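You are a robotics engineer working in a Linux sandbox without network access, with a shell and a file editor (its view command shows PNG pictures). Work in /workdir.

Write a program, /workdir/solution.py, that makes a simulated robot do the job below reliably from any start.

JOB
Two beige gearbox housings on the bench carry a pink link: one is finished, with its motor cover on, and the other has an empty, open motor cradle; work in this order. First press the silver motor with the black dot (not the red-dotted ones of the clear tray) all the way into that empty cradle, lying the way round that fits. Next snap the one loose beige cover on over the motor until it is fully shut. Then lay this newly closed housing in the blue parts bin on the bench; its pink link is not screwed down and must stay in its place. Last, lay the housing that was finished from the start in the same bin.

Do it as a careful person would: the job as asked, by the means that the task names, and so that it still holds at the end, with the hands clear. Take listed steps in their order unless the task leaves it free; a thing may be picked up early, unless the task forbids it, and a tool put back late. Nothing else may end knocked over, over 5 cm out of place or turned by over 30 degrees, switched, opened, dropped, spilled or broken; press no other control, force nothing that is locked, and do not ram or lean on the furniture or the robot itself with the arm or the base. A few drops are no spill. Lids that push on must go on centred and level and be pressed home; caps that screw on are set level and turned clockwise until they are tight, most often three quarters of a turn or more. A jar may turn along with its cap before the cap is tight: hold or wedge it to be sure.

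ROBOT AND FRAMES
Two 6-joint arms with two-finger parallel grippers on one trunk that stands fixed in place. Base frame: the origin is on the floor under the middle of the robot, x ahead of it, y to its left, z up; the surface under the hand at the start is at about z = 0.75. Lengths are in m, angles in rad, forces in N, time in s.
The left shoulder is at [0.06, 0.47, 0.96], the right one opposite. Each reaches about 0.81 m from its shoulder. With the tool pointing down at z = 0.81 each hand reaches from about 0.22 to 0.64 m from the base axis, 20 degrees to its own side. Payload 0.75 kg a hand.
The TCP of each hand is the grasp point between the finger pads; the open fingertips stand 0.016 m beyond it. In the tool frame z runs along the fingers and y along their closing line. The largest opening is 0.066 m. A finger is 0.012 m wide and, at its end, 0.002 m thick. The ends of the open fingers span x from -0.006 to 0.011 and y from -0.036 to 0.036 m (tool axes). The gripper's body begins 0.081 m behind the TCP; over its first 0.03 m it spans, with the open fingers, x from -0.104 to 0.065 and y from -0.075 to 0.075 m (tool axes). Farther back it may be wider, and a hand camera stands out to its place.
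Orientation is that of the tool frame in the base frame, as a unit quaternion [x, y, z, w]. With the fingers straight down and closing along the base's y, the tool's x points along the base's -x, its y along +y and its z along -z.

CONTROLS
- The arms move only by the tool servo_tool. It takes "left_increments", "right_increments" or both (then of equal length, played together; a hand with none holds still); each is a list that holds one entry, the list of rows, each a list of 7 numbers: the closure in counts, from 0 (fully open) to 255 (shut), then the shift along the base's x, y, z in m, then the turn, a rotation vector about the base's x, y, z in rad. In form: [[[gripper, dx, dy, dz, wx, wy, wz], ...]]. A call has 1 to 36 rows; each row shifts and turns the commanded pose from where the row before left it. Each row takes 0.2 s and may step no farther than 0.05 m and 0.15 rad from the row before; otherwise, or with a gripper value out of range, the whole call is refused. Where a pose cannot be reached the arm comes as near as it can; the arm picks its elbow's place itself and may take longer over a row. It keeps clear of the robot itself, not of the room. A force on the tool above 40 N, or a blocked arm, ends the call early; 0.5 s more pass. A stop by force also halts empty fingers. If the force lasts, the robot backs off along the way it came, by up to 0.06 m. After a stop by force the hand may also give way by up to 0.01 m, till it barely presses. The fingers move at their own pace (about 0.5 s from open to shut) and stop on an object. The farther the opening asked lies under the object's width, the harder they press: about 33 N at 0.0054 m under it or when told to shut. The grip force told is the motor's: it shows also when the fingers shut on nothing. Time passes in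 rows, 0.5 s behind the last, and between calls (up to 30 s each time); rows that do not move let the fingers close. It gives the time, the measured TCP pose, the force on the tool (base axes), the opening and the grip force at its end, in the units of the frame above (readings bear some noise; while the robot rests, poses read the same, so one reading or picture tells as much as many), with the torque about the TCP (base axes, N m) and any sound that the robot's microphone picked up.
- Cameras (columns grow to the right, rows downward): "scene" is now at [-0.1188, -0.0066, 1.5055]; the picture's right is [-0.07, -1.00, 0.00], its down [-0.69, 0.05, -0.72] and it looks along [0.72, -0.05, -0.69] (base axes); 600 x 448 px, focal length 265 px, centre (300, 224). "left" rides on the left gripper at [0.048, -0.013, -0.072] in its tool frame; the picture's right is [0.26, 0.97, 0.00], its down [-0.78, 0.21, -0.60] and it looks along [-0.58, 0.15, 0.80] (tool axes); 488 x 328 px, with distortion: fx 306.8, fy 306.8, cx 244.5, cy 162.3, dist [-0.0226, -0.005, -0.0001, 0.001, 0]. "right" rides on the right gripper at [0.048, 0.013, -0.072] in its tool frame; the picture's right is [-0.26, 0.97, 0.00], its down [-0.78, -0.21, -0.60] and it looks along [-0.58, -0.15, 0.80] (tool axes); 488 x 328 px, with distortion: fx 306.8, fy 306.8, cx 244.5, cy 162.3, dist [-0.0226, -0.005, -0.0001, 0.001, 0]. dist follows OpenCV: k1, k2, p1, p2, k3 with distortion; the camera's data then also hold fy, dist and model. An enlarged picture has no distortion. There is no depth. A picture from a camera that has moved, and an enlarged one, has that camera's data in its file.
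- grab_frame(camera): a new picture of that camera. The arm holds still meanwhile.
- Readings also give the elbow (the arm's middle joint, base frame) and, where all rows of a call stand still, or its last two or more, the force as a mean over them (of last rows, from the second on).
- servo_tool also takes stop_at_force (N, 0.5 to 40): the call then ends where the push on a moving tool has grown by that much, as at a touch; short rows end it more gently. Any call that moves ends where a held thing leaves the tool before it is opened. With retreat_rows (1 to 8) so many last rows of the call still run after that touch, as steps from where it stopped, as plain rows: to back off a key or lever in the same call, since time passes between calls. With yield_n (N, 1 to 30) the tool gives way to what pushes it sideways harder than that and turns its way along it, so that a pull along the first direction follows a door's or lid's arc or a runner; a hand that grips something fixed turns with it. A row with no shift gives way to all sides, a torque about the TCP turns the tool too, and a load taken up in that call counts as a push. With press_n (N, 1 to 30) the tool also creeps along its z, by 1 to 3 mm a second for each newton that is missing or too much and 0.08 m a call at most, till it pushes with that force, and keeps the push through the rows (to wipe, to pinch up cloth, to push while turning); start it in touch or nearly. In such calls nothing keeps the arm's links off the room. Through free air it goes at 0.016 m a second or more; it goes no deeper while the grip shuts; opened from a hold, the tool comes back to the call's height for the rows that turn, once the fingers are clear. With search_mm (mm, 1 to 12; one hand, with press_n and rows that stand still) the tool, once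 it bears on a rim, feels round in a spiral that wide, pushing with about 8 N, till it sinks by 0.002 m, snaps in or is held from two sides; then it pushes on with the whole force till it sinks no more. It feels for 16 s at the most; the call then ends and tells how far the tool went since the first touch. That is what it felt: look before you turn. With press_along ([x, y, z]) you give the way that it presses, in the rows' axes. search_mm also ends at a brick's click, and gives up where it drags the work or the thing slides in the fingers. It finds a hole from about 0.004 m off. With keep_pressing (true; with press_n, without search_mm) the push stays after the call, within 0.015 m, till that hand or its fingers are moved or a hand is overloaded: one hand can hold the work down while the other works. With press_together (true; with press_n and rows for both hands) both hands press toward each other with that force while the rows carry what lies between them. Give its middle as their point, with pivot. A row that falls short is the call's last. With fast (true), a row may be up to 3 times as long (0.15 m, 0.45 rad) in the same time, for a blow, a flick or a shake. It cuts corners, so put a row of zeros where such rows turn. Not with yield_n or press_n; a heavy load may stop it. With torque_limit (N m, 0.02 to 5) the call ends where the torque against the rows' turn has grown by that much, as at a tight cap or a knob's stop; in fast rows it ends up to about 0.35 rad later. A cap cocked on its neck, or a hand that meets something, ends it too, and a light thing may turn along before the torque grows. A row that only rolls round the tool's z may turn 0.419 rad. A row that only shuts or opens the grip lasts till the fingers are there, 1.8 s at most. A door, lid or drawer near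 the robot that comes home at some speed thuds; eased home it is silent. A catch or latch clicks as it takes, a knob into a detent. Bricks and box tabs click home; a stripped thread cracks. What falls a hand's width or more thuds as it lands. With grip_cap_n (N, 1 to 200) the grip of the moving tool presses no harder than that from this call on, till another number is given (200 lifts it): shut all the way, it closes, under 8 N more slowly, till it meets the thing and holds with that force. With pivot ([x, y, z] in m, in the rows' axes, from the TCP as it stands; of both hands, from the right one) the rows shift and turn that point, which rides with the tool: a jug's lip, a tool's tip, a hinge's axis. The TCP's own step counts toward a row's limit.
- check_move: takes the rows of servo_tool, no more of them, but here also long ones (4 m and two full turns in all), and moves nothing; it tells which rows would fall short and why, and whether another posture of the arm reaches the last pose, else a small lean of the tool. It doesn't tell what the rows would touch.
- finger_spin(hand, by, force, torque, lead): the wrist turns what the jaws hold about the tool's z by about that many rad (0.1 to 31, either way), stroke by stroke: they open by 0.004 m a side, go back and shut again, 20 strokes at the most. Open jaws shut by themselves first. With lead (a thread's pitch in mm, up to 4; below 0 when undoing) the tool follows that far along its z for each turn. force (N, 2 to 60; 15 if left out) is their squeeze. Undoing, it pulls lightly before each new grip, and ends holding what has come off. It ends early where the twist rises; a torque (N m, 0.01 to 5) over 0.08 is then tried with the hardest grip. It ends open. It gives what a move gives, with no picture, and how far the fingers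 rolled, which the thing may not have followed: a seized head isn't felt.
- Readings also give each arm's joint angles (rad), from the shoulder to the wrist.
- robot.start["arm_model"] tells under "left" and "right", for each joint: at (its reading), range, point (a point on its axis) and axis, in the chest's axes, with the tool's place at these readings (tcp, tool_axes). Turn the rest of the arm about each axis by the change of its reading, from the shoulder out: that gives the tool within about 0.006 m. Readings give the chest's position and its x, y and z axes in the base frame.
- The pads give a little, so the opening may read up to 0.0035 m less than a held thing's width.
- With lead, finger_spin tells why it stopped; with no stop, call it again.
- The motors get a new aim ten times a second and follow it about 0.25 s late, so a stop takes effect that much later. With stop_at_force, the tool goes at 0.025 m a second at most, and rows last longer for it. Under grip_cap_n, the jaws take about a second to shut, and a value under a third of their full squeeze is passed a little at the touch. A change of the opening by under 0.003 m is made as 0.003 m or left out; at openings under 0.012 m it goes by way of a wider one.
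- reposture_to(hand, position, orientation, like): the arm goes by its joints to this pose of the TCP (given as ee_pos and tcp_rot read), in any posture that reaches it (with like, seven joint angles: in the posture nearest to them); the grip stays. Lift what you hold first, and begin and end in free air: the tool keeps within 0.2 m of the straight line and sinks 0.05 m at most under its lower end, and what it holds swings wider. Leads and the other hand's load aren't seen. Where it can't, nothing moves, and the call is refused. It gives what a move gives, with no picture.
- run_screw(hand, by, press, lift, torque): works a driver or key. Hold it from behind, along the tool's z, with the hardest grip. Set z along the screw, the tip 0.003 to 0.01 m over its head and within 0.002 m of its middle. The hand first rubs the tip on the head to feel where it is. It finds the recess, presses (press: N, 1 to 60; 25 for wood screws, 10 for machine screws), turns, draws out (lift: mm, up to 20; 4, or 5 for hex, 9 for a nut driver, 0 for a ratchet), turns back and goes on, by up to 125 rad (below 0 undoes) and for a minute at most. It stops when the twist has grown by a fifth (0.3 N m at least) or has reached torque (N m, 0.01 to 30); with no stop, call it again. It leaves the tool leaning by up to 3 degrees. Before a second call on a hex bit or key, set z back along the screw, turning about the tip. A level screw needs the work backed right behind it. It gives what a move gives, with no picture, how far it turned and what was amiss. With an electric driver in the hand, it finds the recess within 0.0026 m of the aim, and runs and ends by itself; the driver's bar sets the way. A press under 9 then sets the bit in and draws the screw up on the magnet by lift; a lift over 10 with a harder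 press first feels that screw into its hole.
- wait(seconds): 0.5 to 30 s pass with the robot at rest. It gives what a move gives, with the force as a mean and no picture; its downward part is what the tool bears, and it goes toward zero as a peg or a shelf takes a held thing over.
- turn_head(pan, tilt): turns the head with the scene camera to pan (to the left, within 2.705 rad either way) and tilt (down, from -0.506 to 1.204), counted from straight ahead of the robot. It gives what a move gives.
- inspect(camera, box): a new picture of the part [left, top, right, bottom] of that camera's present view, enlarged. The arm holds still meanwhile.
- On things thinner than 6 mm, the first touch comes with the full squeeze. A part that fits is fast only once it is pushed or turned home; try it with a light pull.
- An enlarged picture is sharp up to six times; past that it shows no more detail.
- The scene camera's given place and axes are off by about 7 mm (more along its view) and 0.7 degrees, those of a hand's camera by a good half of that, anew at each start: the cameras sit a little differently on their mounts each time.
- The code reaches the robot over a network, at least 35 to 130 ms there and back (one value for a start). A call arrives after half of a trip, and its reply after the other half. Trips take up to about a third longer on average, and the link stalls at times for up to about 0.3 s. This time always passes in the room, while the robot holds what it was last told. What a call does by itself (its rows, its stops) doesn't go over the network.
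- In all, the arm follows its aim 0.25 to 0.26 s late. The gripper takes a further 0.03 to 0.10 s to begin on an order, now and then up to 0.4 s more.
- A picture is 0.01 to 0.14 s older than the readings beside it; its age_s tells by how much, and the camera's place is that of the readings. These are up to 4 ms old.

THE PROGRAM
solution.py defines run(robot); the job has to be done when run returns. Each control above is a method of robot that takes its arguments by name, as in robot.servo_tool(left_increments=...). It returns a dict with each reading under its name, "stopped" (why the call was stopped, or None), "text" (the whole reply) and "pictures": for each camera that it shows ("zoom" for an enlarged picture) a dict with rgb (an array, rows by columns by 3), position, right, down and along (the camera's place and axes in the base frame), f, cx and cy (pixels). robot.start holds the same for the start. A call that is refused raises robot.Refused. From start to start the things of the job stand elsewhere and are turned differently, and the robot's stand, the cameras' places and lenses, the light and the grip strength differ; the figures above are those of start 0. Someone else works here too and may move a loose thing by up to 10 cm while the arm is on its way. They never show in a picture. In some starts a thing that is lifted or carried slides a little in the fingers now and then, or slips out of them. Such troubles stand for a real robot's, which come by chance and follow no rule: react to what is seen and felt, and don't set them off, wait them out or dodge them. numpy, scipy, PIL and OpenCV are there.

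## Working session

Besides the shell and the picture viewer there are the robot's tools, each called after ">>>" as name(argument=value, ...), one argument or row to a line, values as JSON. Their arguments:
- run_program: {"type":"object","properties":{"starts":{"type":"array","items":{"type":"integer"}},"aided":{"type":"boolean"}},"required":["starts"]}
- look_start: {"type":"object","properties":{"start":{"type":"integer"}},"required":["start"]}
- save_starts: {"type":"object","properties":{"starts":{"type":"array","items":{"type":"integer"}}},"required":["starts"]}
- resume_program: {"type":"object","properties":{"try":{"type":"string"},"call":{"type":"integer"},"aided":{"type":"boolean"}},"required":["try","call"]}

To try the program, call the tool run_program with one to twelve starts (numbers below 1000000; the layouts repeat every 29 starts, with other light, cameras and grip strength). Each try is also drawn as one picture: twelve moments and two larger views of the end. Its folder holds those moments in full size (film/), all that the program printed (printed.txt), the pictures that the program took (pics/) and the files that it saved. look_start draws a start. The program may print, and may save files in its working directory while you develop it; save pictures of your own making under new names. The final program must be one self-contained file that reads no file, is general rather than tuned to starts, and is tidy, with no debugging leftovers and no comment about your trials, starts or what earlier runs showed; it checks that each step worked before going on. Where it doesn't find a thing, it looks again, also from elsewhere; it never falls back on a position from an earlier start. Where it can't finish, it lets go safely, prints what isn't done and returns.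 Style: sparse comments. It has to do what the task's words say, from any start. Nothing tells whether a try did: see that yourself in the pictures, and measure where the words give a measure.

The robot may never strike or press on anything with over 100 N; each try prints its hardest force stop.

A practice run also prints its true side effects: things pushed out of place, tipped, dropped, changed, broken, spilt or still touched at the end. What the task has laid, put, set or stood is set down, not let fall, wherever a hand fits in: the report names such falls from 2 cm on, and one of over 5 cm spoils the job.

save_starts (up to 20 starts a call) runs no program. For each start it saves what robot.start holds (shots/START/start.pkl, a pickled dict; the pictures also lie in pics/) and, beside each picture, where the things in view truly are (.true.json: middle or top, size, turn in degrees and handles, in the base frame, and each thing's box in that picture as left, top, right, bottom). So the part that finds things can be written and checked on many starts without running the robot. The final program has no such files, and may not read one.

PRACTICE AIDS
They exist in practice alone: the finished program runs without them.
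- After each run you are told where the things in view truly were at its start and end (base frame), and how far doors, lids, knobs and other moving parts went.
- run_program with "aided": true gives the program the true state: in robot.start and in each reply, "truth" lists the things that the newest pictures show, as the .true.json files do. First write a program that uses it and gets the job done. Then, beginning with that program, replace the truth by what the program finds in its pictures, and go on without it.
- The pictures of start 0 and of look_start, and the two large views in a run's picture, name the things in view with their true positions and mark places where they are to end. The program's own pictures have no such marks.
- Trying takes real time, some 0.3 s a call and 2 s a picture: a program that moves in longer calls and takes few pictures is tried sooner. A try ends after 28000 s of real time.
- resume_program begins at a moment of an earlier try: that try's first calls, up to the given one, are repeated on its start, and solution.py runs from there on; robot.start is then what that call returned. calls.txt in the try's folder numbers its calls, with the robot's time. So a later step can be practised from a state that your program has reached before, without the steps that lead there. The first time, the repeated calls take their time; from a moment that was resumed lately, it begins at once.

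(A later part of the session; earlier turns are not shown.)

```bash
cd /workdir && wc -l src/*.py && cat mk.sh && cat src/j_steps.py
```

```text
  103 src/a_geom.py
   53 src/b_kin.py
  239 src/c_fit.py
  116 src/d_models.py
  294 src/e_arm.py
   94 src/f_things.py
  106 src/g_plan.py
  191 src/h_survey.py
  227 src/i_job.py
  450 src/j_steps.py
 1873 total
#!/bin/bash
cd /workdir; cat src/*.py "$@" > solution.py; python3 -m py_compile solution.py && wc -l solution.py


# ---------------------------------------------------------------- the job

RIM, INNER_WALL = 13.4 * MM, 24.4 * MM
RIB_TOP, TUCKED, BARELY_TUCKED = 9.4 * MM, 6 * MM, 7.3 * MM
DIP, PUSH = 0.14, 13 * MM
NEAREST = 0.23


def dip_side(arm, T):
    """The end of the cradle that is nearer the shoulder."""
    return np.sign((shoulder(arm.side) - T[:3, 3]) @ T[:3, 1])


def gate(side, T, across=0, turn=0):
    """Where the motor enters the cradle of a housing at T, with one end dipped."""
    return T @ MOTOR_SEAT @ pose((across, 0, RIB_TOP), rz(turn) @ rx(-DIP * side))


def ends(off):
    """The heights of the lower and the higher end of a part at this pose relative to its seat."""
    return off[2, 3] + np.array([-12, 12]) * MM * abs(off[2, 1])


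def ready(off, side):
    """Whether the motor's dipped end lies within the cradle and its other end is clear of the ribs."""
    low, high = ends(off)
    return low < RIB_TOP + 0.5 * MM and high > RIB_TOP - 0.3 * MM and side * off[1, 3] < -1 * MM


def tucking(off, side, across):
    """Shifts, along the housing's axes, that bring the dipped end to its ribs, push on, go down and level the motor.

    The push is in line with the housing's middle, so that the housing does not turn."""
    heading = np.array([-0.24, 0.97, 0]) if side > 0 else np.array([0.33, -0.94, 0])
    ahead, top = np.array([0, side, 0]), min(RIB_TOP - 0.2 * MM, off[2, 3])
    marks = [off[:3, 3], np.array([across, 0.5 * side * MM, top])]
    marks.append(marks[-1] + 3.5 * MM * heading)
    marks.append(marks[-1] + 1.5 * MM * ahead + UP * (RIB_TOP - 2.4 * MM - top))
    marks.append(marks[-1] + 2.5 * MM * (ahead + heading) + UP * (TUCKED - marks[-1][2]))
    return np.vstack([np.linspace(A, B, int(norm((B - A) * (1, 1, 2.5)) / (1.2 * MM)) + 2)[1:]
                      for A, B in zip(marks, marks[1:])]) - marks[0]


def engaged(off):
    """Whether a part at this pose relative to its seat lies between its guides."""
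    return np.all(np.abs(off[:2, 3]) < 1.5 * MM) and off[2, 3] < 7.1 * MM and tilt_of(off) < 0.11 and abs(yaw_of(off)) < 0.035


def tucked(off):
    """Whether the held motor is far enough between the cradle's guides to slide home when it is let go."""
    x, y, z = np.abs(off[:3, 3]) / MM
    return z < (7.1 if x < 1.5 else 6.8) and x < 2.2 and y < 1.5 and abs(off[2, 1]) < 0.115 and abs(yaw_of(off)) < 0.035


def fingertips(arm, H):
    half = arm.sense("width") / MM / 2 + 2.3
    return apply(H, box_corners((-5, 5), (-half, half), [0]))


def uphill(T):
    """A small shift towards the higher end of a part that lies aslant."""
    return levelled(T)[:3, 1] * np.clip(0.04 * T[2, 1], -4 * MM, 4 * MM)


def slots(side, turns):
    """Places for a housing across one half of the bin's floor, in the bin's frame."""
    return [pose(np.array([u, v * side, BIN_FLOOR]) * MM, rz(turn * np.pi / 2))
            for turn in turns for u, v in ((-4, 35), (0, 35), (4, 35), (0, 38))]


class Job(Hands):
    def __init__(self, robot):
        super().__init__(robot)
        self.bin_home = None

    def prepare(self):
        for arm in self.rig.arms:
            if arm.mount is None:
                arm.calibrate()
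        if any(thing.T is None for thing in self.loose):
            self.locate()
        for arm in self.rig.arms:
            if arm not in self.arms:
                self.true_up(self.use(arm))

    # ------------------------------------------------------------ motor and cover

    def entries(self, part, arm, T, pushes=2):
        """Where the part goes onto a housing at T. For the motor, the housing needs room to be pushed along."""
        if part is self.cover:
            return [T @ part.seat]
        side = dip_side(arm, T)
        S = shifted(T, pushes * PUSH * side * T[:3, 1])
        gap = min(box.gap(apply(S, self.fresh.skin)) for box in self.boxes(self.fresh, self.motor))
        return [gate(side, T)] if S[0, 3] > NEAREST and gap > 2 * MM else []

    def awkwardness(self, T):
        """How hard it is to fit the parts that are still loose to the housing at T."""
        boxes = self.boxes(self.fresh, self.motor, self.cover)
        return max(min([cost for arm in self.arms for S in self.entries(part, arm, T)
                        for (_, grip), cost in holds([arm], part, S, boxes).items() if not grip.makeshift], default=np.inf)
                   for part in (self.motor, self.cover) if part in self.loose)

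    def gauge(self, arm, span=8 * MM):
        """The held part's pose relative to its seat, by sight."""
        view = arm.look(apply(arm.now() @ inv(arm.hold), arm.load.model.hull), 22 * MM)
        self.feel(arm, view)
        self.fresh.put(self.fresh.T)
        return inv(self.sight(arm, self.fresh, span, view) @ arm.load.seat) @ arm.now() @ inv(arm.hold)

    def line_up(self, arm, wanted, within):
        """Brings the held part to a pose relative to its seat, to within so many mm along the housing's axes."""
        within = np.array(within) * MM
        for _ in range(8):
            off = self.gauge(arm)
            miss = inv(wanted) @ off
            if np.all(np.abs(miss[:3, 3]) < 1.3 * within) and norm(rotvec(miss)) < 0.025:
                return off
            goal = arm.now() @ inv(arm.hold) @ inv(miss) @ arm.hold
            if miss[2, 3] > 6 * MM or norm(rotvec(miss)) > 0.04:
                arm.move(raised(goal, 1.5 * MM), pace=0.01)
            arm.settle(goal, within[[1, 0, 2]])
        raise Trouble(f"the {arm.load.name} does not come over its seat")

    def draw_out(self, arm):
        """Lifts the held part off the housing. If the housing comes along, it lowers both again and returns False."""
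        H, T = arm.now(), self.fresh.T
        arm.move(raised(H, 8 * MM), pace=0.004, free=False)
        arm.settle(raised(H, 8 * MM), np.array([5, 5, 2]) * MM)
        view = arm.look(apply(T @ arm.load.seat, arm.load.model.hull), 30 * MM).without(self.load_hull(arm))
        found = max((search(view, self.fresh.model, S, 8 * MM, [0], (20, 20, 3, 0.1, 0.1, 0.5))
                     for S in (T, arm.now() @ inv(H) @ T)), key=lambda f: f.score)
        if found.score < 0.5 or (found.T @ arm.load.seat - T @ arm.load.seat)[2, 3] < 3.5 * MM:
            return True
        arm.move(H, pace=0.004, free=False)
        return False

    def tuck_motor(self, arm):
        """The motor's dipped end pushes the housing along by the cradle's ribs, while its other end sinks past the ribs opposite.

        Each new go allows for the sideways drift and the turn seen in the last."""
        side = dip_side(arm, self.fresh.T)
        across, turn = (0.8 * MM, -0.008) if side > 0 else (-0.7 * MM, 0.012)
        for _ in range(8):
            T, sinking = self.fresh.T, arm.sinking()
            if not self.entries(self.motor, arm, T, 1):
                raise Trouble("the housing has no room to slide")
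            if fingertips(arm, MOTOR_SEAT @ pose(UP * BARELY_TUCKED, rx(-DIP / 2 * side)) @ arm.hold)[:, 2].min() < RIM + 0.3 * MM:
                raise Trouble("the motor sits too deep in the fingers")
            drift = T[:3, 0] * (sinking @ T[:3, 0])
            hover = arm.swung(gate(side, T, across, turn) @ arm.hold, -4 * MM * side * T[:3, 1])
            hover = shifted(hover, -(5 * sinking + 2.5 * drift) * MM)
            off = self.line_up(arm, inv(T @ MOTOR_SEAT) @ hover @ inv(arm.hold), (0.9, 0.9, 1.2))
            arm.sink(off[2, 3] - RIB_TOP)
            off = self.gauge(arm)
            if ready(off, side):
                arm.sweep(tucking(off, side, across) @ self.fresh.T[:3, :3].T)
                self.fresh.put(shifted(self.fresh.T, (arm.now() @ inv(arm.hold) - self.fresh.T @ MOTOR_SEAT)[:3, 3] * (1, 1, 0)))
                off = self.gauge(arm, 0.012)
                across = np.clip(across - 0.3 * off[0, 3], -2 * MM, 2 * MM)
                turn = np.clip(turn - 0.3 * yaw_of(off), -0.02, 0.02)
            if tucked(off) or not self.draw_out(arm):
                return
        raise Trouble("the motor does not go between the cradle's ribs")

    def poise_cover(self, arm):
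        self.fresh.model = HOUSING_OPEN
        self.line_up(arm, pose(np.array([0, -0.4, 7]) * MM), (0.5, 0.45, 1))
        self.fresh.model = HOUSING_BASE

    def leave(self, arm):
        """Lets the part go over its seat. Fingers that would open against the housing's wall first rise over it."""
        part, grip, H = arm.load, arm.grip, inv(self.fresh.T) @ arm.now()
        tips, height = fingertips(arm, H), (inv(part.seat) @ H @ inv(arm.hold))[2, 3]
        within_wall = np.abs(tips[:, 0]).max() < INNER_WALL + 0.6 * MM
        rise = min(RIM + 1.1 * MM - tips[:, 2].min(), BARELY_TUCKED - height) if within_wall else 0
        for _ in range(4):
            if rise > 0.4 * MM:
                arm.settle(raised(arm.now(), rise), np.array([1.2, 1.2, 0.3]) * MM)
            part.put(arm.now() @ inv(arm.hold))
            arm.let_go(grip.release)
            if arm.sense("width") > grip.release - 0.65 * MM:
                break
            arm.grasp(part, grip)
            rise = 1.2 * MM
        else:
            raise Trouble("the fingers are caught in the housing")
        self.loose = [thing for thing in self.loose if thing is not part]
        arm.move(raised(arm.now(), 0.022), pace=0.01)

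    def examine(self, part):
        """Stands a hand over the seat, ready to push, and measures how the part lies on it."""
        S, boxes = self.fresh.T @ part.seat, self.boxes(self.fresh)
        arm, push = min(itertools.product(self.arms, part.pushes), key=lambda way: (
            2 * way[1].cost + effort(way[0], S @ way[1].G, 0.06, boxes) + norm(way[0].solve(S @ way[1].G) - way[0].joints())))
        self.use(arm).spread(0.06)
        arm.travel(self.vantage(arm, S @ push.G, 0.06))
        hull = apply(part.T, part.model.hull)
        view = arm.look(apply(S, part.model.hull), 35 * MM)
        self.fresh.put(self.fresh.T)
        S = self.sight(arm, self.fresh, 0.012, view.without([hull], 2 * MM)) @ part.seat
        found = max((fit([view], part.model, S @ pose(UP * h * MM, rx(a)), (4, 2.5, 1.5, 0.9, 0.6, 0.5), (10, 10, 10, 0.2, 0.2, 0.2))
                     for h in (0, 3, 6, 9) for a in (0, 0.2, -0.2)), key=lambda f: f.score)
        if found.score < 0.5:
            self.loose.append(part)
            raise Trouble(f"the {part.name} is not on the housing")
        part.put(found.T)
        return arm, push, inv(S) @ found.T

    def press(self, arm, part, push, most):
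        """Pushes, nearer the part's higher end, harder step by step till it has snapped in and bears a firm push."""
        H = shifted(self.fresh.T @ part.seat @ push.G, uphill(part.T))
        top = max(0, (part.T @ push.G - H)[2, 3]) + 9 * MM * abs(part.T[2, 1])
        arm.spread(push.width)
        arm.move(raised(H, top + 6 * MM), within=1 * MM)
        arm.move(raised(H, top + 1 * MM), pace=0.004, free=False)
        for force in range(0, 24, 3):
            arm.bear_on(H, force)
            if arm.sense("mean force")[2] > (14 if self.rig.snapped else most):
                break
        arm.move(raised(H, 0.02), pace=0.008, free=False)

    def retake(self, arm, part):
        """Lifts a part that lies askew off the housing and puts it on the bench."""
        boxes = self.boxes(self.fresh)
        grip = min(part.grips, key=lambda g: g.cost + 50 * g.makeshift + effort(arm, part.T @ g.G, g.release, boxes)
                   + 2 * norm(arm.solve(part.T @ g.G) - arm.joints()))
        H = shifted(part.T @ grip.G, uphill(part.T))
        H[2, 3] = max(H[2, 3], BENCH + 15.5 * MM)
        arm.spread(grip.release + 3 * MM)
        arm.move(raised(H, 0.016), within=0.6 * MM)
        arm.move(H, pace=0.005, free=False)
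        arm.grasp(part, grip)
        if not self.draw_out(arm):
            return self.leave(arm)
        arm.move(raised(H, 0.025), pace=0.008)
        self.feel(arm)
        self.set_down(arm)

    def mount(self, part, enter):
        presses = 0
        for _ in range(9):
            if part in self.loose:
                self.improve(self.fresh, self.awkwardness)
                arm, _ = self.bring(part, lambda: self.route(part, lambda arm: self.entries(part, arm, self.fresh.T), self.fresh))
                self.rig.snapped, presses = False, 0
                self.gauge(arm, 0.025)
                enter(arm)
                self.leave(arm)
            arm, push, off = self.examine(part)
            flush = off[2, 3] < 1.3 * MM and norm(rotvec(off)) < 0.05
            if presses > 0 and flush and self.rig.snapped or presses > 1 and (flush or self.rig.snapped):
                self.rig.snapped = False
                return
            if self.rig.snapped or engaged(off) and presses < 2:
                self.press(arm, part, push, 22 + 5 * presses)
                presses += 1
            else:
                self.retake(arm, part)
        raise Trouble(f"the {part.name} does not snap in")

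    def seat_motor(self):
        self.mount(self.motor, self.tuck_motor)

    def snap_cover(self):
        self.mount(self.cover, self.poise_cover)
        self.fresh.model = HOUSING_SHUT

    # ------------------------------------------------------------ the bin

    def berths(self, housing):
        """Free places in the bin. The loose link points to the wall, away from the fingers that bring the second housing."""
        places = slots(1, [1]) + slots(-1, [-1]) if housing is self.fresh else slots(1, (1, -1)) + slots(-1, (1, -1))
        taken = self.bin.boxes(np.eye(4))
        return [S for S in places if min(box.gap(apply(S, housing.skin)) for box in taken) > 4 * MM]

    def slide_bin(self, goal):
        """Slides the bin along the bench by its near wall."""
        def planner():
            boxes = self.boxes(self.bin)
            plans = [Plan(cost + effort(arm, goal @ grip.G, grip.release, boxes), arm, grip, goal)
                     for (arm, grip), cost in holds(self.arms, self.bin, self.bin.T, boxes).items()
                     if self.bin.T[0, :3] @ grip.G[:3, 3] < -0.05]
            return min((p for p in plans if p.cost < np.inf), key=lambda p: p.cost, default=None), True

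        known = self.bin.T
        arm = self.take(self.bin, planner)[0].arm
        if self.bin_home is None:
            self.bin_home, goal = levelled(self.bin.T), shifted(levelled(self.bin.T), (goal - known)[:3, 3])
        H = goal @ arm.hold
        H[2, 3] = arm.now()[2, 3]
        arm.move(H, pace=0.009, free=False)
        self.bin.put(levelled(arm.now() @ inv(arm.hold)))
        arm.let_go(arm.grip.release)
        arm.move(raised(H, 0.04), pace=0.015)
        self.sight(arm, self.bin, 0.02)
        if apart(self.bin.T, goal)[0] > 0.015:
            raise Trouble("the bin has not come along")

    def fetch_bin(self):
        """Draws the bin nearer where the hands would not reach well into it, and clears its way first."""
        housings = [housing for housing in (self.fresh, self.finished) if housing in self.loose]
        sides = [side for side in (1, -1) if all(side * place[1, 3] < 0 for place in self.bin.contents.values())]

        def swept(B):
            return [Box(blend(self.bin.T, B, t), self.bin.bounds) for t in np.linspace(0, 1, 4)]

        def hindrance(housing, S, B):
            if min(box.gap(apply(S, housing.skin)) for box in swept(B)) < 0.015:
                return np.inf
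            return min(holds(self.arms, housing, S, self.bin.boxes(B) + self.boxes(housing, self.bin)).values(), default=np.inf)

        def cost(pull):
            B = shifted(self.bin.T, (-pull, 0, 0))
            walls = self.bin.boxes(B)
            reach = max((min(grip.cost + effort(arm, B @ S @ grip.G, grip.release, walls, LIFTS[-1])
                             for S in slots(side, [side]) for arm in self.arms for grip in self.fresh.grips) for side in sides), default=0)
            return 1.5 * reach + 25 * pull + (6 if self.bin_home is not None else 2) * (pull > 0) \
                + sum(min(hindrance(housing, housing.T, B), 4) for housing in housings)

        def onward(housing, S):
            boxes, places = self.bin.boxes(goal) + self.boxes(housing, self.bin), [goal @ P for P in self.berths(housing)]
            plan = direct(housing, S, holds(self.arms, housing, S, boxes), lambda arm: places, boxes, boxes, LIFTS[-1])
            return hindrance(housing, S, goal) + (plan.cost if plan else 20)

        goal = shifted(self.bin.T, (-min(np.arange(0, 0.2, 0.015), key=cost), 0, 0))
        if apart(goal, self.bin.T)[0] < 0.01:
            return
        self.keep_free = swept(goal)
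        for housing in housings:
            if hindrance(housing, housing.T, goal) > 6:
                self.improve(housing, functools.partial(onward, housing))
            if hindrance(housing, housing.T, goal) == np.inf:
                raise Trouble(f"the {housing.name} is in the bin's way")
        self.slide_bin(goal)
        self.keep_free = []

    def stow(self, housing):
        def places(arm):
            return [self.bin.T @ S for S in self.berths(housing)]

        def planner():
            """The arm that is to lay the housing in the bin first measures the bin with its hand empty."""
            plan, last = self.route(housing, places)
            if plan and last and self.bin.witness is not plan.arm:
                self.use(plan.arm).spread(OPEN)
                plan.arm.travel(raised(plan.goal @ plan.grip.G, LIFTS[-1]))
                self.sight(plan.arm, self.bin, 0.03)
                plan, last = self.route(housing, places)
            return plan, last

        if housing in self.loose:
            self.fetch_bin()
            self.bin.witness, before = None, self.scout.glance(self.bin)
            arm, goal = self.bring(housing, planner)
            if apart(before, self.scout.glance(self.bin))[0] > 8 * MM:
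                raise Trouble("the bin has been moved")
            self.feel(arm)
            self.lay(arm, goal, stow=True)
            self.sight(arm, housing, 0.012)
            self.bin.contents[housing] = inv(self.bin.T) @ housing.T

    def find_in_bin(self, housing):
        """Measures a housing that has slipped out of the fingers over the bin."""
        T = raised(levelled(housing.T), BIN_FLOOR * MM)
        arm, grip = min(itertools.product(self.arms, housing.grips[:2 * len(TILTS)]), key=lambda way: (
            way[1].cost + effort(way[0], raised(T @ way[1].G, LIFTS[-1]), OPEN, self.boxes(housing), 0)))
        self.use(arm).spread(OPEN)
        arm.travel(raised(T @ grip.G, LIFTS[-1]))
        self.loose.remove(housing)
        self.bin.contents[housing] = inv(self.bin.T) @ T
        housing.put(T)
        self.sight(arm, housing, 0.04)
        self.bin.contents[housing] = inv(self.bin.T) @ housing.T

    def stow_fresh(self):
        if self.fresh in self.loose:
            self.locate()
        self.stow(self.fresh)

    def stow_finished(self):
        self.stow(self.finished)

    def return_bin(self):
        if self.bin_home is not None and apart(self.bin.T, self.bin_home)[0] > 0.012:
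            self.slide_bin(self.bin_home)
        for arm in self.rig.arms:
            arm.park()

    # ------------------------------------------------------------ mishaps

    def free_hands(self):
        for arm in self.rig.arms:
            thing = arm.load
            if thing and thing is not self.bin and arm.filled():
                if isinstance(thing, Part) and apart(arm.now(), self.fresh.T @ thing.seat)[0] < 0.018 and not self.draw_out(arm):
                    self.leave(arm)
                    continue
                arm.move(raised(arm.now(), 0.015), pace=0.008, free=False)
                self.set_down(arm)
            elif arm.closure == 255:
                if thing:
                    thing.put(levelled(arm.now() @ inv(arm.hold)))
                arm.let_go(arm.grip.release)

    def recover(self):
        """Empties the hands and finds the things again. What is not on the bench is looked for where it was going."""
        self.keep_free = []
        self.free_hands()
        for thing in self.scout.survey(self.loose):
            if isinstance(thing, Part) and thing.T is not None and self.fresh.T is not None:
                self.loose.remove(thing)
            elif thing is not self.bin and thing.T is not None and self.bin.T is not None and self.bin.covers(thing.T):
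                self.find_in_bin(thing)

    def manage(self, step, tries=10):
        for attempt in range(tries):
            try:
                if attempt:
                    self.recover()
                step()
                return True
            except Trouble as trouble:
                print(trouble)
        return False

    def give_up(self):
        if not self.manage(self.free_hands, 2):
            for arm in self.rig.arms:
                self.manage(arm.lower_and_open, 1)
        if not self.manage(self.return_bin, 3):
            for arm in self.rig.arms:
                self.manage(arm.park, 1)


def run(robot):
    job = Job(robot)
    steps = [(job.prepare, "find the parts"),
             (job.seat_motor, "press the motor into the cradle"),
             (job.snap_cover, "snap the cover on"),
             (job.stow_fresh, "lay the newly closed housing in the bin"),
             (job.stow_finished, "lay the finished housing in the bin"),
             (job.return_bin, "put the bin back and draw the hands away")]
    while steps and job.manage(steps[0][0]):
        steps.pop(0)
    if steps:
        job.give_up()
        print("Not done:", "; ".join(what for _, what in steps))
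```

```bash
cd /workdir && cat src/i_job.py
```

```text
# ---------------------------------------------------------------- handling

SLIGHT_TURNS = np.radians(np.arange(-12, 13, 4))


class Hands:
    def __init__(self, robot):
        self.rig = Rig(robot)
        self.scout = Scout(self.rig)
        self.arms = []
        self.motor, self.cover, self.bin = new_motor(), new_cover(), Bin()
        self.fresh = new_housing("housing with the loose link", HOUSING_OPEN)
        self.finished = new_housing("finished housing", HOUSING_SHUT)
        self.loose = [self.bin, self.fresh, self.finished, self.cover, self.motor]
        self.keep_free = []

    def boxes(self, *besides):
        return [box for thing in self.loose if thing not in besides for box in thing.boxes()]

    def load_hull(self, arm):
        return [apply(arm.now() @ inv(arm.hold), box_corners(*arm.load.bounds))] if arm.load else []

    def sight(self, arm, thing, span=5 * MM, view=None):
        """Measures a thing that lies flat, and lets the arm learn from it."""
        view = view or arm.look(apply(thing.T, thing.model.hull), span)
        view = view.without(self.load_hull(arm))
        firm = (20, 20, 2, 0.02, 0.02, 0.5) if arm in self.arms else (20, 20, 20, 0.2, 0.2, 0.5)
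        found = hunt(view, thing.model, thing.T, span, SLIGHT_TURNS if span > 0.01 else [0], firm)
        if found.score < 0.6 and span > 0.02 and thing is not self.bin:
            turned = hunt(view, thing.model, thing.T, span, ALL_ROUND, firm)
            found = turned if turned.score > 0.7 and turned.count > 120 else found
        if found.score < 0.55 or found.count < 30 or not marked_right(view, thing, found.T):
            raise Trouble(f"the {thing.name} is not where it was")
        before = thing.seen.get(arm, thing.charted)
        if apart(found.T, thing.T)[0] > 0.01 and arm in self.arms:
            thing.put(found.T)
            before = None
        level = BENCH + BIN_FLOOR * MM * (thing in self.bin.contents)
        T = arm.learn(found.T, level, before, 0.3 if thing in (self.motor, self.bin) else 1)
        thing.seen[arm], thing.witness = len(arm.sightings) - 1, arm
        middle = pose(thing.model.centre)
        thing.T = pose((T @ middle)[:3, 3], rz(yaw_of(T))) @ inv(middle)
        return T

    def true_up(self, arm):
        """Looks at a housing from several sides, to learn the arm's offsets."""
        def stands(thing):
            poses = [pose(thing.T[:3, 3] + UP * 0.01, rz(yaw) @ ry(tilt) @ DOWN) @ pose((0.028, 0, -0.06))
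                     for yaw in np.radians(np.arange(0, 360, 30)) for tilt in (0, 0.4, -0.25)]
            return [T for T in poses if np.all(np.array(room(arm, T, OPEN, self.boxes())) > (0.2, 0.02))]

        thing = max((self.fresh, self.finished), key=lambda t: len(stands(t)))
        poses = stands(thing)
        if len(poses) < 4:
            return
        marks = np.array([arm.solve(T) for T in poses]) * [1, 1, 1, 1, 1, 0.15]
        chosen = [int(np.argmin(np.linalg.norm(marks - marks.mean(0), axis=1)))]
        while len(chosen) < 4:
            chosen.append(int(np.linalg.norm(marks[:, None] - marks[chosen], axis=2).min(1).argmax()))
        arm.spread(OPEN)
        for k in sorted(chosen, key=lambda k: -marks[k, 5]):
            arm.travel(poses[k])
            with contextlib.suppress(Trouble):
                self.sight(arm, thing, 0.035)
        if len(arm.sightings) < 3:
            raise Trouble(f"the {arm.name} camera does not find the {thing.name}")
        self.arms.append(arm)

    def use(self, arm):
        for other in self.rig.arms:
            if other is not arm:
                other.park()
        return arm

    def vantage(self, arm, H, width):
        for back in ((20, 0, -45), (10, 0, -45), (0, 0, -45)):
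            T = H @ pose(np.array(back) * MM)
            if T[2, 3] > H[2, 3] + 0.03 and np.all(np.array(room(arm, T, width, self.boxes())) > (0.05, 6 * MM)):
                return T
        return raised(H, 0.04)

    def spots(self, thing):
        """Free places on the bench, nearest first."""
        others = self.boxes(thing) + self.keep_free
        spots = [lying(x, y, yaw) for x in (0.29, 0.33, 0.37) for y in np.arange(-0.2, 0.21, 0.05)
                 for yaw in np.radians(np.arange(0, 360, 30))]
        for S in sorted(spots, key=lambda S: apart(S, thing.T) @ np.array([1, 0.03])):
            skin = apply(S, thing.skin)
            if min(box.gap(skin) for box in others) > 0.025 and self.scout.chart.bare(skin, 0.02, thing.boxes()):
                yield S

    def detour(self, thing, takes, worth):
        """The best plan that brings a thing to a free spot; worth gives the cost of going on from there."""
        boxes, best, tried = self.boxes(thing), None, 0
        for S in self.spots(thing):
            plan = direct(thing, thing.T, takes, lambda arm: [S], boxes, boxes)
            if plan and (best is None or plan.cost < best.cost):
                plan.cost += worth(S) + 10 * apart(S, thing.T)[0]
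                if plan.cost < (best.cost if best else np.inf):
                    best = plan
            tried += best is not None
            if tried > 60 or best and best.cost < 2:
                break
        return best

    def route(self, thing, goals, onto=None):
        """A plan for the next leg: straight to a goal, or by way of a free spot for a better grip."""
        boxes, there = self.boxes(thing), self.boxes(thing, onto)
        above = 0.04 if onto else LIFTS[-1]
        takes = holds(self.arms, thing, thing.T, boxes)

        def onward(S, takes=None):
            takes = holds(self.arms, thing, S, boxes) if takes is None else takes
            return direct(thing, S, {k: c for k, c in takes.items() if not k[1].makeshift}, goals, there, boxes, above)

        plan = onward(thing.T, takes)
        if plan is None or plan.cost > 9:
            other = self.detour(thing, takes, lambda S: getattr(onward(S), "cost", np.inf))
            if other and (plan is None or other.cost + 5 < plan.cost):
                return other, False
        return plan, True

    def locate(self):
        missing = self.scout.survey(self.loose)
        if missing:
            raise Trouble(f"the {missing[0].name} is not to be seen")

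    def take(self, thing, planner):
        """Picks the thing up as the planner says, planning anew whenever it is seen to lie otherwise."""
        for _ in range(4):
            plan, last = planner()
            if plan is None:
                raise Trouble(f"there is no way to move the {thing.name}")
            arm, grip, planned = self.use(plan.arm), plan.grip, thing.T
            arm.spread(grip.opening)
            arm.travel(self.vantage(arm, thing.T @ grip.G, grip.opening))
            self.sight(arm, thing, 0.03)
            shift, turn = apart(planned, thing.T)
            if shift < 0.008 and turn < 0.1 and effort(arm, thing.T @ grip.G, grip.opening, self.boxes(thing)) < np.inf:
                break
        else:
            raise Trouble(f"the {thing.name} does not stay in reach")
        thing.spurned.append((arm, grip))
        over = (thing.bounds[2][1] + 4) * MM - grip.G[2, 3]
        arm.move(raised(thing.T @ grip.G, over), within=1.5 * MM)
        self.sight(arm, thing)
        arm.settle(raised(thing.T @ grip.G, over), 1.2 * MM)
        arm.move(thing.T @ grip.G, pace=0.012, within=0.8 * MM)
        arm.grasp(thing, grip)
        thing.spurned.pop()
        return plan, last

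    def feel(self, arm, view=None):
        """Measures how the held thing sits in the fingers."""
        thing, here = arm.load, arm.now()
        T = here @ inv(arm.hold)
        view = view or arm.look(apply(T, thing.model.hull))
        firm = (5, 5, 3, 0.1, 0.05, 0.05)
        found = fit([view], thing.model, T, firm=firm)
        if found.score < 0.7:
            across = T[:3, :3].T @ here[:3, 1]
            starts = [T @ pose(arm.hold[:3, 3] + d * np.cross(across, UP) - UP * h, rot(a * across)) @ pose(-arm.hold[:3, 3])
                      for d in (-0.004, 0, 0.004) for h in (0, 0.003) for a in (-0.3, -0.12, 0, 0.12, 0.3)]
            found = max([found, fit([view], thing.model.unsigned(), T, firm=firm)]
                        + [fit([view], thing.model, S, (4, 2.5, 1.5, 0.9, 0.6, 0.5), firm) for S in starts], key=lambda f: f.score)
        if found.score < 0.45:
            raise Trouble(f"the {thing.name} does not sit right in the fingers")
        arm.hold = inv(found.T) @ here

    def carry(self, arm, goal):
        thing = arm.load
        path = carry_path(arm, thing, arm.hold, arm.grip.width, arm.now(), goal @ arm.hold, self.boxes(thing))
        if path is None:
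            raise Trouble(f"there is no clear way for the {thing.name}")
        arm.follow(path)
        arm.settle(path[-1], np.array([4, 4, 10]) * MM)

    def lay(self, arm, goal, stow=False):
        thing, up = arm.load, arm.now()[2, 3]
        H = goal @ arm.hold
        arm.move(shifted(H, UP * (up - H[2, 3])), within=np.array([2, 2, 8]) * MM)
        arm.move(raised(H, 8 * MM), pace=0.018, within=1.2 * MM)
        arm.move(raised(H, -1.5 * MM), pace=0.005, free=False)
        thing.put(goal)
        self.loose = [other for other in self.loose if other is not thing]
        if stow:
            self.bin.contents[thing] = inv(self.bin.T) @ goal
        else:
            self.loose.append(thing)
        arm.let_go(arm.grip.release)
        arm.move(shifted(H, UP * (up - H[2, 3])), pace=0.02)

    def set_down(self, arm):
        thing, boxes = arm.load, self.boxes(arm.load)
        for S in itertools.chain([levelled(thing.T)] * (thing in self.loose), self.spots(thing)):
            H = S @ arm.hold
            if effort(arm, H, arm.grip.release, boxes) < 8 and carry_path(arm, thing, arm.hold, arm.grip.width, arm.now(), H, boxes):
                self.carry(arm, S)
                return self.lay(arm, S)
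        raise Trouble(f"there is no place to put the {thing.name} down")

    def improve(self, thing, worth):
        """Moves a thing to a free spot if going on from there costs clearly less."""
        def planner():
            return self.detour(thing, holds(self.arms, thing, thing.T, self.boxes(thing)), worth), False

        cost = worth(thing.T)
        plan = planner()[0] if cost > 3 else None
        if plan and worth(plan.goal) + 2 < cost:
            self.leg(*self.take(thing, planner))

    def leg(self, plan, last):
        self.carry(plan.arm, plan.goal)
        if not last:
            self.feel(plan.arm)
            self.lay(plan.arm, plan.goal)

    def bring(self, thing, planner):
        """Leaves the thing hanging in a hand above its goal."""
        for _ in range(4):
            plan, last = self.take(thing, planner)
            self.leg(plan, last)
            if last:
                return plan.arm, plan.goal
        raise Trouble(f"the {thing.name} does not get to its place")
```

```bash
cd /workdir && cat src/a_geom.py src/b_kin.py src/c_fit.py
```

```text
import contextlib
import copy
import functools
import itertools

import cv2
import numpy as np
from scipy.optimize import least_squares
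from scipy.spatial.transform import Rotation

MM = 0.001
BENCH = 0.75
UP = np.array([0.0, 0.0, 1.0])


class Trouble(Exception):
    pass


class Overload(Trouble):
    pass


# ---------------------------------------------------------------- poses

def rot(v):
    return cv2.Rodrigues(np.asarray(v, float))[0]


def rotvec(R):
    return Rotation.from_matrix(R[:3, :3]).as_rotvec()


def rx(a):
    c, s = np.cos(a), np.sin(a)
    return np.array([[1, 0, 0], [0, c, -s], [0, s, c]])


def ry(a):
    c, s = np.cos(a), np.sin(a)
    return np.array([[c, 0, s], [0, 1, 0], [-s, 0, c]])


def rz(a):
    c, s = np.cos(a), np.sin(a)
    return np.array([[c, -s, 0], [s, c, 0], [0, 0, 1]])


def pose(p=(0, 0, 0), R=None):
    T = np.eye(4)
    T[:3, 3] = p
    if R is not None:
        T[:3, :3] = R
    return T


def inv(T):
    return pose(-T[:3, :3].T @ T[:3, 3], T[:3, :3].T)


def apply(T, X):
    return np.asarray(X, float) @ T[:3, :3].T + T[:3, 3]


def shifted(T, d):
    return pose(T[:3, 3] + d, T[:3, :3])


def raised(T, h):
    return shifted(T, UP * h)


def lying(x, y, yaw):
    return pose((x, y, BENCH), rz(yaw))


def yaw_of(T):
    return np.arctan2(T[1, 0] - T[0, 1], T[0, 0] + T[1, 1])


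def tilt_of(T):
    return np.arccos(np.clip(T[2, 2], -1, 1))


def levelled(T):
    return lying(T[0, 3], T[1, 3], yaw_of(T))


def norm(v):
    return float(np.linalg.norm(v))


def wrap(a):
    return (a + np.pi) % (2 * np.pi) - np.pi


def frame(x, y, z):
    u, _, v = np.linalg.svd(np.column_stack([x, y, z]))
    return u @ v


def box_corners(x, y, z):
    return np.array(list(itertools.product(x, y, z)), float) * MM


# ---------------------------------------------------------------- arm kinematics, for the point between the fingertips

SIDE = {"right": 1, "left": -1}
TIP = pose((2.5 * MM, 0, 16 * MM))
UPPER_ARM, FOREARM, WRIST, ELBOW_BEND = 0.30594, 0.3, 0.2, 0.1974
LOWEST = np.array([-3.05, -1.81, 0.035, -3.05, -1.83, -3.05])
HIGHEST = np.array([3.05, 1.2217, 3.1, 3.05, 2.199, 3.05])
DOWN = np.diag([-1.0, 1.0, -1.0])


def shoulder(side):
    return np.array([0.06, -0.47 * side, 0.96])


def forward(q, side):
    a, b = q[1] + ELBOW_BEND, q[1] + q[2]
    swing = rz(side * q[0])
    wrist = shoulder(side) + swing @ [UPPER_ARM * np.sin(a) + FOREARM * np.sin(b), 0,
                                      UPPER_ARM * np.cos(a) + FOREARM * np.cos(b)]
    R = swing @ ry(b) @ rz(side * q[3]) @ ry(q[4]) @ rz(side * q[5])
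    return pose(wrist + WRIST * R[:, 2], R) @ TIP


def inverse(T, side):
    """Joint angles for a pose; the arm is stretched towards one that is too far."""
    R = T[:3, :3]
    d = T[:3, 3] - R @ (TIP[:3, 3] + UP * WRIST) - shoulder(side)
    swing = np.arctan2(d[1], d[0])
    bend = np.arccos(np.clip((d @ d - UPPER_ARM ** 2 - FOREARM ** 2) / (2 * UPPER_ARM * FOREARM), -1, 1))
    a = np.arctan2(np.hypot(d[0], d[1]), d[2]) - np.arctan2(FOREARM * np.sin(bend), UPPER_ARM + FOREARM * np.cos(bend))
    M = (rz(swing) @ ry(a + bend)).T @ R
    return np.array([side * swing, a - ELBOW_BEND, bend + ELBOW_BEND, side * np.arctan2(M[1, 2], M[0, 2]),
                     np.arccos(np.clip(M[2, 2], -1, 1)), side * np.arctan2(M[2, 1], -M[2, 0])])


def jacobian(q, side):
    T = forward(q, side)
    return np.column_stack([forward(q + d, side)[:3, 3] - T[:3, 3] for d in np.eye(6) * 1e-5]) / 1e-5


def leeway(q):
    """How far, in rad, a posture stays from the joints' limits and from a stretched elbow or wrist."""
    return min((q - LOWEST).min(), (HIGHEST - q).min(), q[2] - ELBOW_BEND - 0.32, q[4] - 0.25)


def blend(A, B, t):
    return pose(A[:3, 3] + t * (B - A)[:3, 3], rot(t * rotvec(B[:3, :3] @ A[:3, :3].T)) @ A[:3, :3])


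def apart(A, B):
    return norm((B - A)[:3, 3]), norm(rotvec(B[:3, :3] @ A[:3, :3].T))


# ---------------------------------------------------------------- fitting edge models to pictures

YELLOW, BRIGHT, ORANGE, CONTRAST, BLUE = range(5)


class Model:
    """Edge samples in mm. Seen from outside, an edge has the higher value of its channel on its left."""

    def __init__(self, step, hull):
        self.step, self.hull, self.parts = step, hull, []

    def edge(self, points, channel=YELLOW, face=UP, limb=False, weight=1.0):
        P = np.asarray(points, float)
        run = np.r_[0, np.cumsum(np.linalg.norm(np.diff(P, axis=0), axis=1))]
        n = max(1, round(run[-1] / self.step))
        at = lambda s: np.column_stack([np.interp(s, run, P[:, k]) for k in range(3)])
        s = (np.arange(n) + 0.5) * run[-1] / n
        along = at(s + 0.05) - at(s - 0.05)
        along /= np.linalg.norm(along, axis=1)[:, None]
        faces = face(at(s), along) if callable(face) else np.tile(face, (n, 1))
        self.parts.append((at(s) * MM, along, faces, np.full(n, channel), np.full(n, limb), np.full(n, weight)))

    def done(self, scale=1.0):
        self.X, self.along, self.face, self.channel, self.limb, self.weight = map(np.concatenate, zip(*self.parts))
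        self.X, self.centre = scale * self.X, self.hull.mean(0)
        return self

    def unsigned(self):
        """The same edges, for any background."""
        other = copy.copy(self)
        other.channel = np.full_like(self.channel, CONTRAST)
        return other


def outward(X, along):
    return np.cross(along, UP)


def arc(x, y, z, r, a0=0, a1=360):
    a = np.radians(np.linspace(a0, a1, 25))
    return np.column_stack([x + r * np.cos(a), y + r * np.sin(a), np.full(25, z)])


def oblong(x0, x1, y0, y1, z, r=0.01):
    P = np.vstack([arc(x1 - r, y1 - r, z, r, 0, 90), arc(x0 + r, y1 - r, z, r, 90, 180),
                   arc(x0 + r, y0 + r, z, r, 180, 270), arc(x1 - r, y0 + r, z, r, 270, 360)])
    return np.vstack([P, P[:1]])


class Camera:
    def __init__(self, T, f, c, size):
        self.T, self.f, self.c, self.size = T, f, c, size

    def project(self, X):
        Y = apply(inv(self.T), X)
        return self.c + self.f * Y[..., :2] / np.maximum(Y[..., 2:], 1e-3)

    def ray(self, uv):
        return self.T[:3, :3] @ np.r_[(np.asarray(uv) - self.c) / self.f, 1]

    def on_level(self, uv, z):
        d = self.ray(uv)
        return self.T[:3, 3] + d * (z - self.T[2, 3]) / d[2]

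    def scale(self, X):
        return self.f / max(apply(inv(self.T), X)[2], 0.02)


class View(Camera):
    """An undistorted picture, white-balanced on the bench."""

    def __init__(self, picture, T=None, white=None):
        rgb = picture["rgb"].astype(np.float32)
        if T is None:
            T = pose(picture["position"], frame(picture["right"], picture["down"], picture["along"]))
        super().__init__(T, picture["f"], np.array([picture["cx"], picture["cy"]]) - 0.5, np.array(rgb.shape[1::-1]))
        self.white = bench_white(rgb) if white is None else white
        self.rgb = rgb / self.white
        r, g, b = self.rgb.transpose(2, 0, 1)
        self.planes = np.dstack([1.6 * (0.75 * g + 0.25 * r - b), (r + g + b) / 3, r - b, b - r])
        self.hidden = np.zeros(rgb.shape[:2], np.uint8)
        self.blurs = {}

    def outline(self, X):
        return cv2.convexHull(np.clip(self.project(X), -9000, 9000).round().astype(np.int32))

    def mask(self, hulls, margin=0):
        m = np.zeros_like(self.hidden)
        for X in hulls:
            cv2.fillConvexPoly(m, self.outline(X), 1)
            if margin:
                cv2.polylines(m, [self.outline(X)], True, 1, max(1, int(2 * margin * self.scale(X.mean(0)))))
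        return m

    def without(self, hulls, margin=0.7 * MM):
        other = copy.copy(self)
        other.hidden = self.hidden | self.mask(hulls, margin)
        return other

    def shows(self, uv):
        i = np.clip(uv.round().astype(int), 0, self.size - 1)
        return np.all((uv > 2) & (uv < self.size - 3), axis=-1) & (self.hidden[i[..., 1], i[..., 0]] == 0)

    def blurred(self, sigma):
        sigma = 0.7 * 1.5 ** max(0, round(np.log(max(sigma, 0.7) / 0.7) / np.log(1.5)))
        if sigma not in self.blurs:
            self.blurs[sigma] = cv2.GaussianBlur(self.planes, (0, 0), sigma)
        return self.blurs[sigma], sigma

    def colour(self, X):
        uv = self.project(X)
        return sample(self.rgb, uv[None])[0][self.shows(uv)]


def bench_white(rgb):
    px = rgb[::4, ::4].reshape(-1, 3)
    level = px.mean(1)
    grey = (np.ptp(px, axis=1) < 0.3 * level) & (level > 70)
    if grey.sum() < 100:
        return np.full(3, 150, np.float32)
    px = px[grey]
    return np.median(px[px.mean(1) >= np.median(px.mean(1))], axis=0)


def sample(image, uv):
    uv = uv.astype(np.float32)
    return cv2.remap(image, uv[..., 0], uv[..., 1], cv2.INTER_LINEAR, borderMode=cv2.BORDER_REPLICATE)


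def facing(view, model, T):
    """Samples turned to the camera: their indices, pixels and left-hand normals."""
    sight = apply(inv(T), view.T[:3, 3]) - model.X
    sight /= np.linalg.norm(sight, axis=1)[:, None]
    cos = (sight * model.face).sum(1)
    i = np.flatnonzero(np.where(model.limb, np.abs(cos) < 0.053, cos > 0.06))
    uv = view.project(apply(T, model.X[i]))
    t = view.project(apply(T, model.X[i] + 1e-4 * model.along[i])) - uv
    t /= np.linalg.norm(t, axis=1)[:, None] + 1e-12
    return i, uv, np.column_stack([t[:, 1], -t[:, 0]])


def response(change, channel):
    pick = np.array([0, 1, 2, 1, 3])[channel].reshape(-1, *[1] * (change.ndim - 1))
    g = np.take_along_axis(change, pick, -1)[..., 0]
    either = channel == CONTRAST
    g[either] = np.hypot(g[either], 1.5 * change[either][..., 2])
    return g


def match_edges(view, model, T, reach):
    i, uv, n = facing(view, model, T)
    seen = view.shows(uv)
    i, uv, n = i[seen], uv[seen], n[seen]
    if not len(i):
        return i, uv, n, np.zeros(0)
    span = max(reach * view.scale(apply(T, model.centre)), 2.0)
    planes, sigma = view.blurred(span / 7)
    s = np.linspace(-span, span, 29)
    line = uv[:, None] + n[:, None] * s[None, :, None]
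    d = n[:, None] * sigma
    g = response(sample(planes, line + d) - sample(planes, line - d), model.channel[i])
    peak = (g[:, 1:-1] >= g[:, :-2]) & (g[:, 1:-1] > g[:, 2:]) & (g[:, 1:-1] > 0.02) & view.shows(line[:, 1:-1])
    merit = np.where(peak, np.sqrt(np.abs(g[:, 1:-1])) * np.exp(-(s[1:-1] / span) ** 2), 0)
    k, rows = merit.argmax(1) + 1, np.arange(len(i))
    a, b, c = g[rows, k - 1], g[rows, k], g[rows, k + 1]
    at = s[k] + (s[1] - s[0]) * np.clip(0.5 * (a - c) / np.minimum(a - 2 * b + c, -1e-9), -1, 1)
    return i, uv + n * at[:, None], n, np.where(merit.max(1) > 0, np.clip(b / 0.1, 0, 1), 0)


class Fit:
    def __init__(self, T, score, count):
        self.T, self.score, self.count = T, score, count


def fit(views, model, T, reaches=(2.5, 1.5, 0.9, 0.6, 0.5), firm=(20, 20, 20, 0.2, 0.2, 0.5), prior=None):
    """Refines a pose. firm: how far it may stray from the prior, in mm and rad along the model's axes."""
    prior = T if prior is None else prior
    stiff = 1 / (np.array(firm) * [MM, MM, MM, 1, 1, 1])
    about = pose(model.centre)
    score = count = 0
    for reach in np.array(reaches) * MM:
        found = [(v, *match_edges(v, model, T, reach)) for v in views]
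        for _ in range(4):
            D = inv(prior @ about) @ T @ about
            H, b = np.diag(stiff ** 2), -stiff ** 2 * np.r_[D[:3, 3], rotvec(D)]
            good = total = count = 0
            for view, i, uv, n, strength in found:
                if not len(i):
                    continue
                C = inv(view.T) @ T
                Y = apply(C, model.X[i])
                k = view.f / Y[:, 2:]
                r = ((uv - view.c - k * Y[:, :2]) * n).sum(1)
                g = k * np.column_stack([n, -(n * Y[:, :2]).sum(1) / Y[:, 2]]) @ C[:3, :3]
                J = np.hstack([g, np.cross(model.X[i] - model.centre, g)])
                soft = np.maximum(0.22 * reach * k[:, 0], 0.6)
                w = model.weight[i] * strength / (1 + (r / soft) ** 2) ** 1.5 / (3 * soft) ** 2
                H += J.T @ (J * w[:, None])
                b += J.T @ (w * r)
                near = np.abs(r) < np.maximum(0.25 * MM * k[:, 0], 0.9)
                good += (model.weight[i] * np.minimum(2 * strength, 1) * near).sum()
                total += model.weight[i].sum()
                count += len(i)
            step = np.linalg.solve(H, b)
            T = T @ about @ pose(step[:3], rot(step[3:])) @ inv(about)
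            score = good / max(total, 25)
    return Fit(T, score, count)


def seek(view, model, T, span, turns, keep=3, grain=1.0):
    """Rough poses near T, slid on its level by up to span and turned by the given angles, best first."""
    centre = apply(T, model.centre)
    k = view.scale(centre)
    stride = max(1, round(grain * MM * k))
    planes, sigma = view.blurred(stride)
    gy, gx = (d[::stride, ::stride] * 2 * sigma for d in np.gradient(planes, axis=(0, 1)))
    clear = view.hidden[::stride, ::stride, None] == 0
    m = max(1, int(span * k / stride))
    gx, gy = (np.pad(d * clear, ((2 * m, 2 * m), (2 * m, 2 * m), (0, 0))) for d in (gx, gy))
    rough = []
    for turn in turns:
        S = T @ pose(model.centre, rz(turn)) @ pose(-model.centre)
        i, uv, n = facing(view, model, S)
        cell = (uv / stride).round().astype(int) + m
        usable = np.flatnonzero(np.all((cell >= 0) & (cell < np.array(gx.shape[1::-1]) - 2 * m), axis=1))
        usable = usable[::max(1, len(usable) // 150)]
        if len(usable) < 8:
            continue
        change = np.stack([gx[y:y + 2 * m + 1, x:x + 2 * m + 1] * a + gy[y:y + 2 * m + 1, x:x + 2 * m + 1] * b
                           for (x, y), (a, b) in zip(cell[usable], n[usable].astype(np.float32))])
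        g = np.tanh(response(change, model.channel[i[usable]]) / 0.12)
        total = np.tensordot(model.weight[i[usable]], g, 1) / len(usable)
        peaks = np.argwhere(total == cv2.dilate(total, np.ones((3, 3))))
        for y, x in sorted(peaks, key=lambda p: -total[p[0], p[1]])[:max(1, keep // len(turns))]:
            there = view.on_level(view.project(centre) + stride * np.array([x - m, y - m]), centre[2])
            rough.append((total[y, x], shifted(S, there - centre)))
    return [S for _, S in sorted(rough, key=lambda r: -r[0])[:keep]]
```

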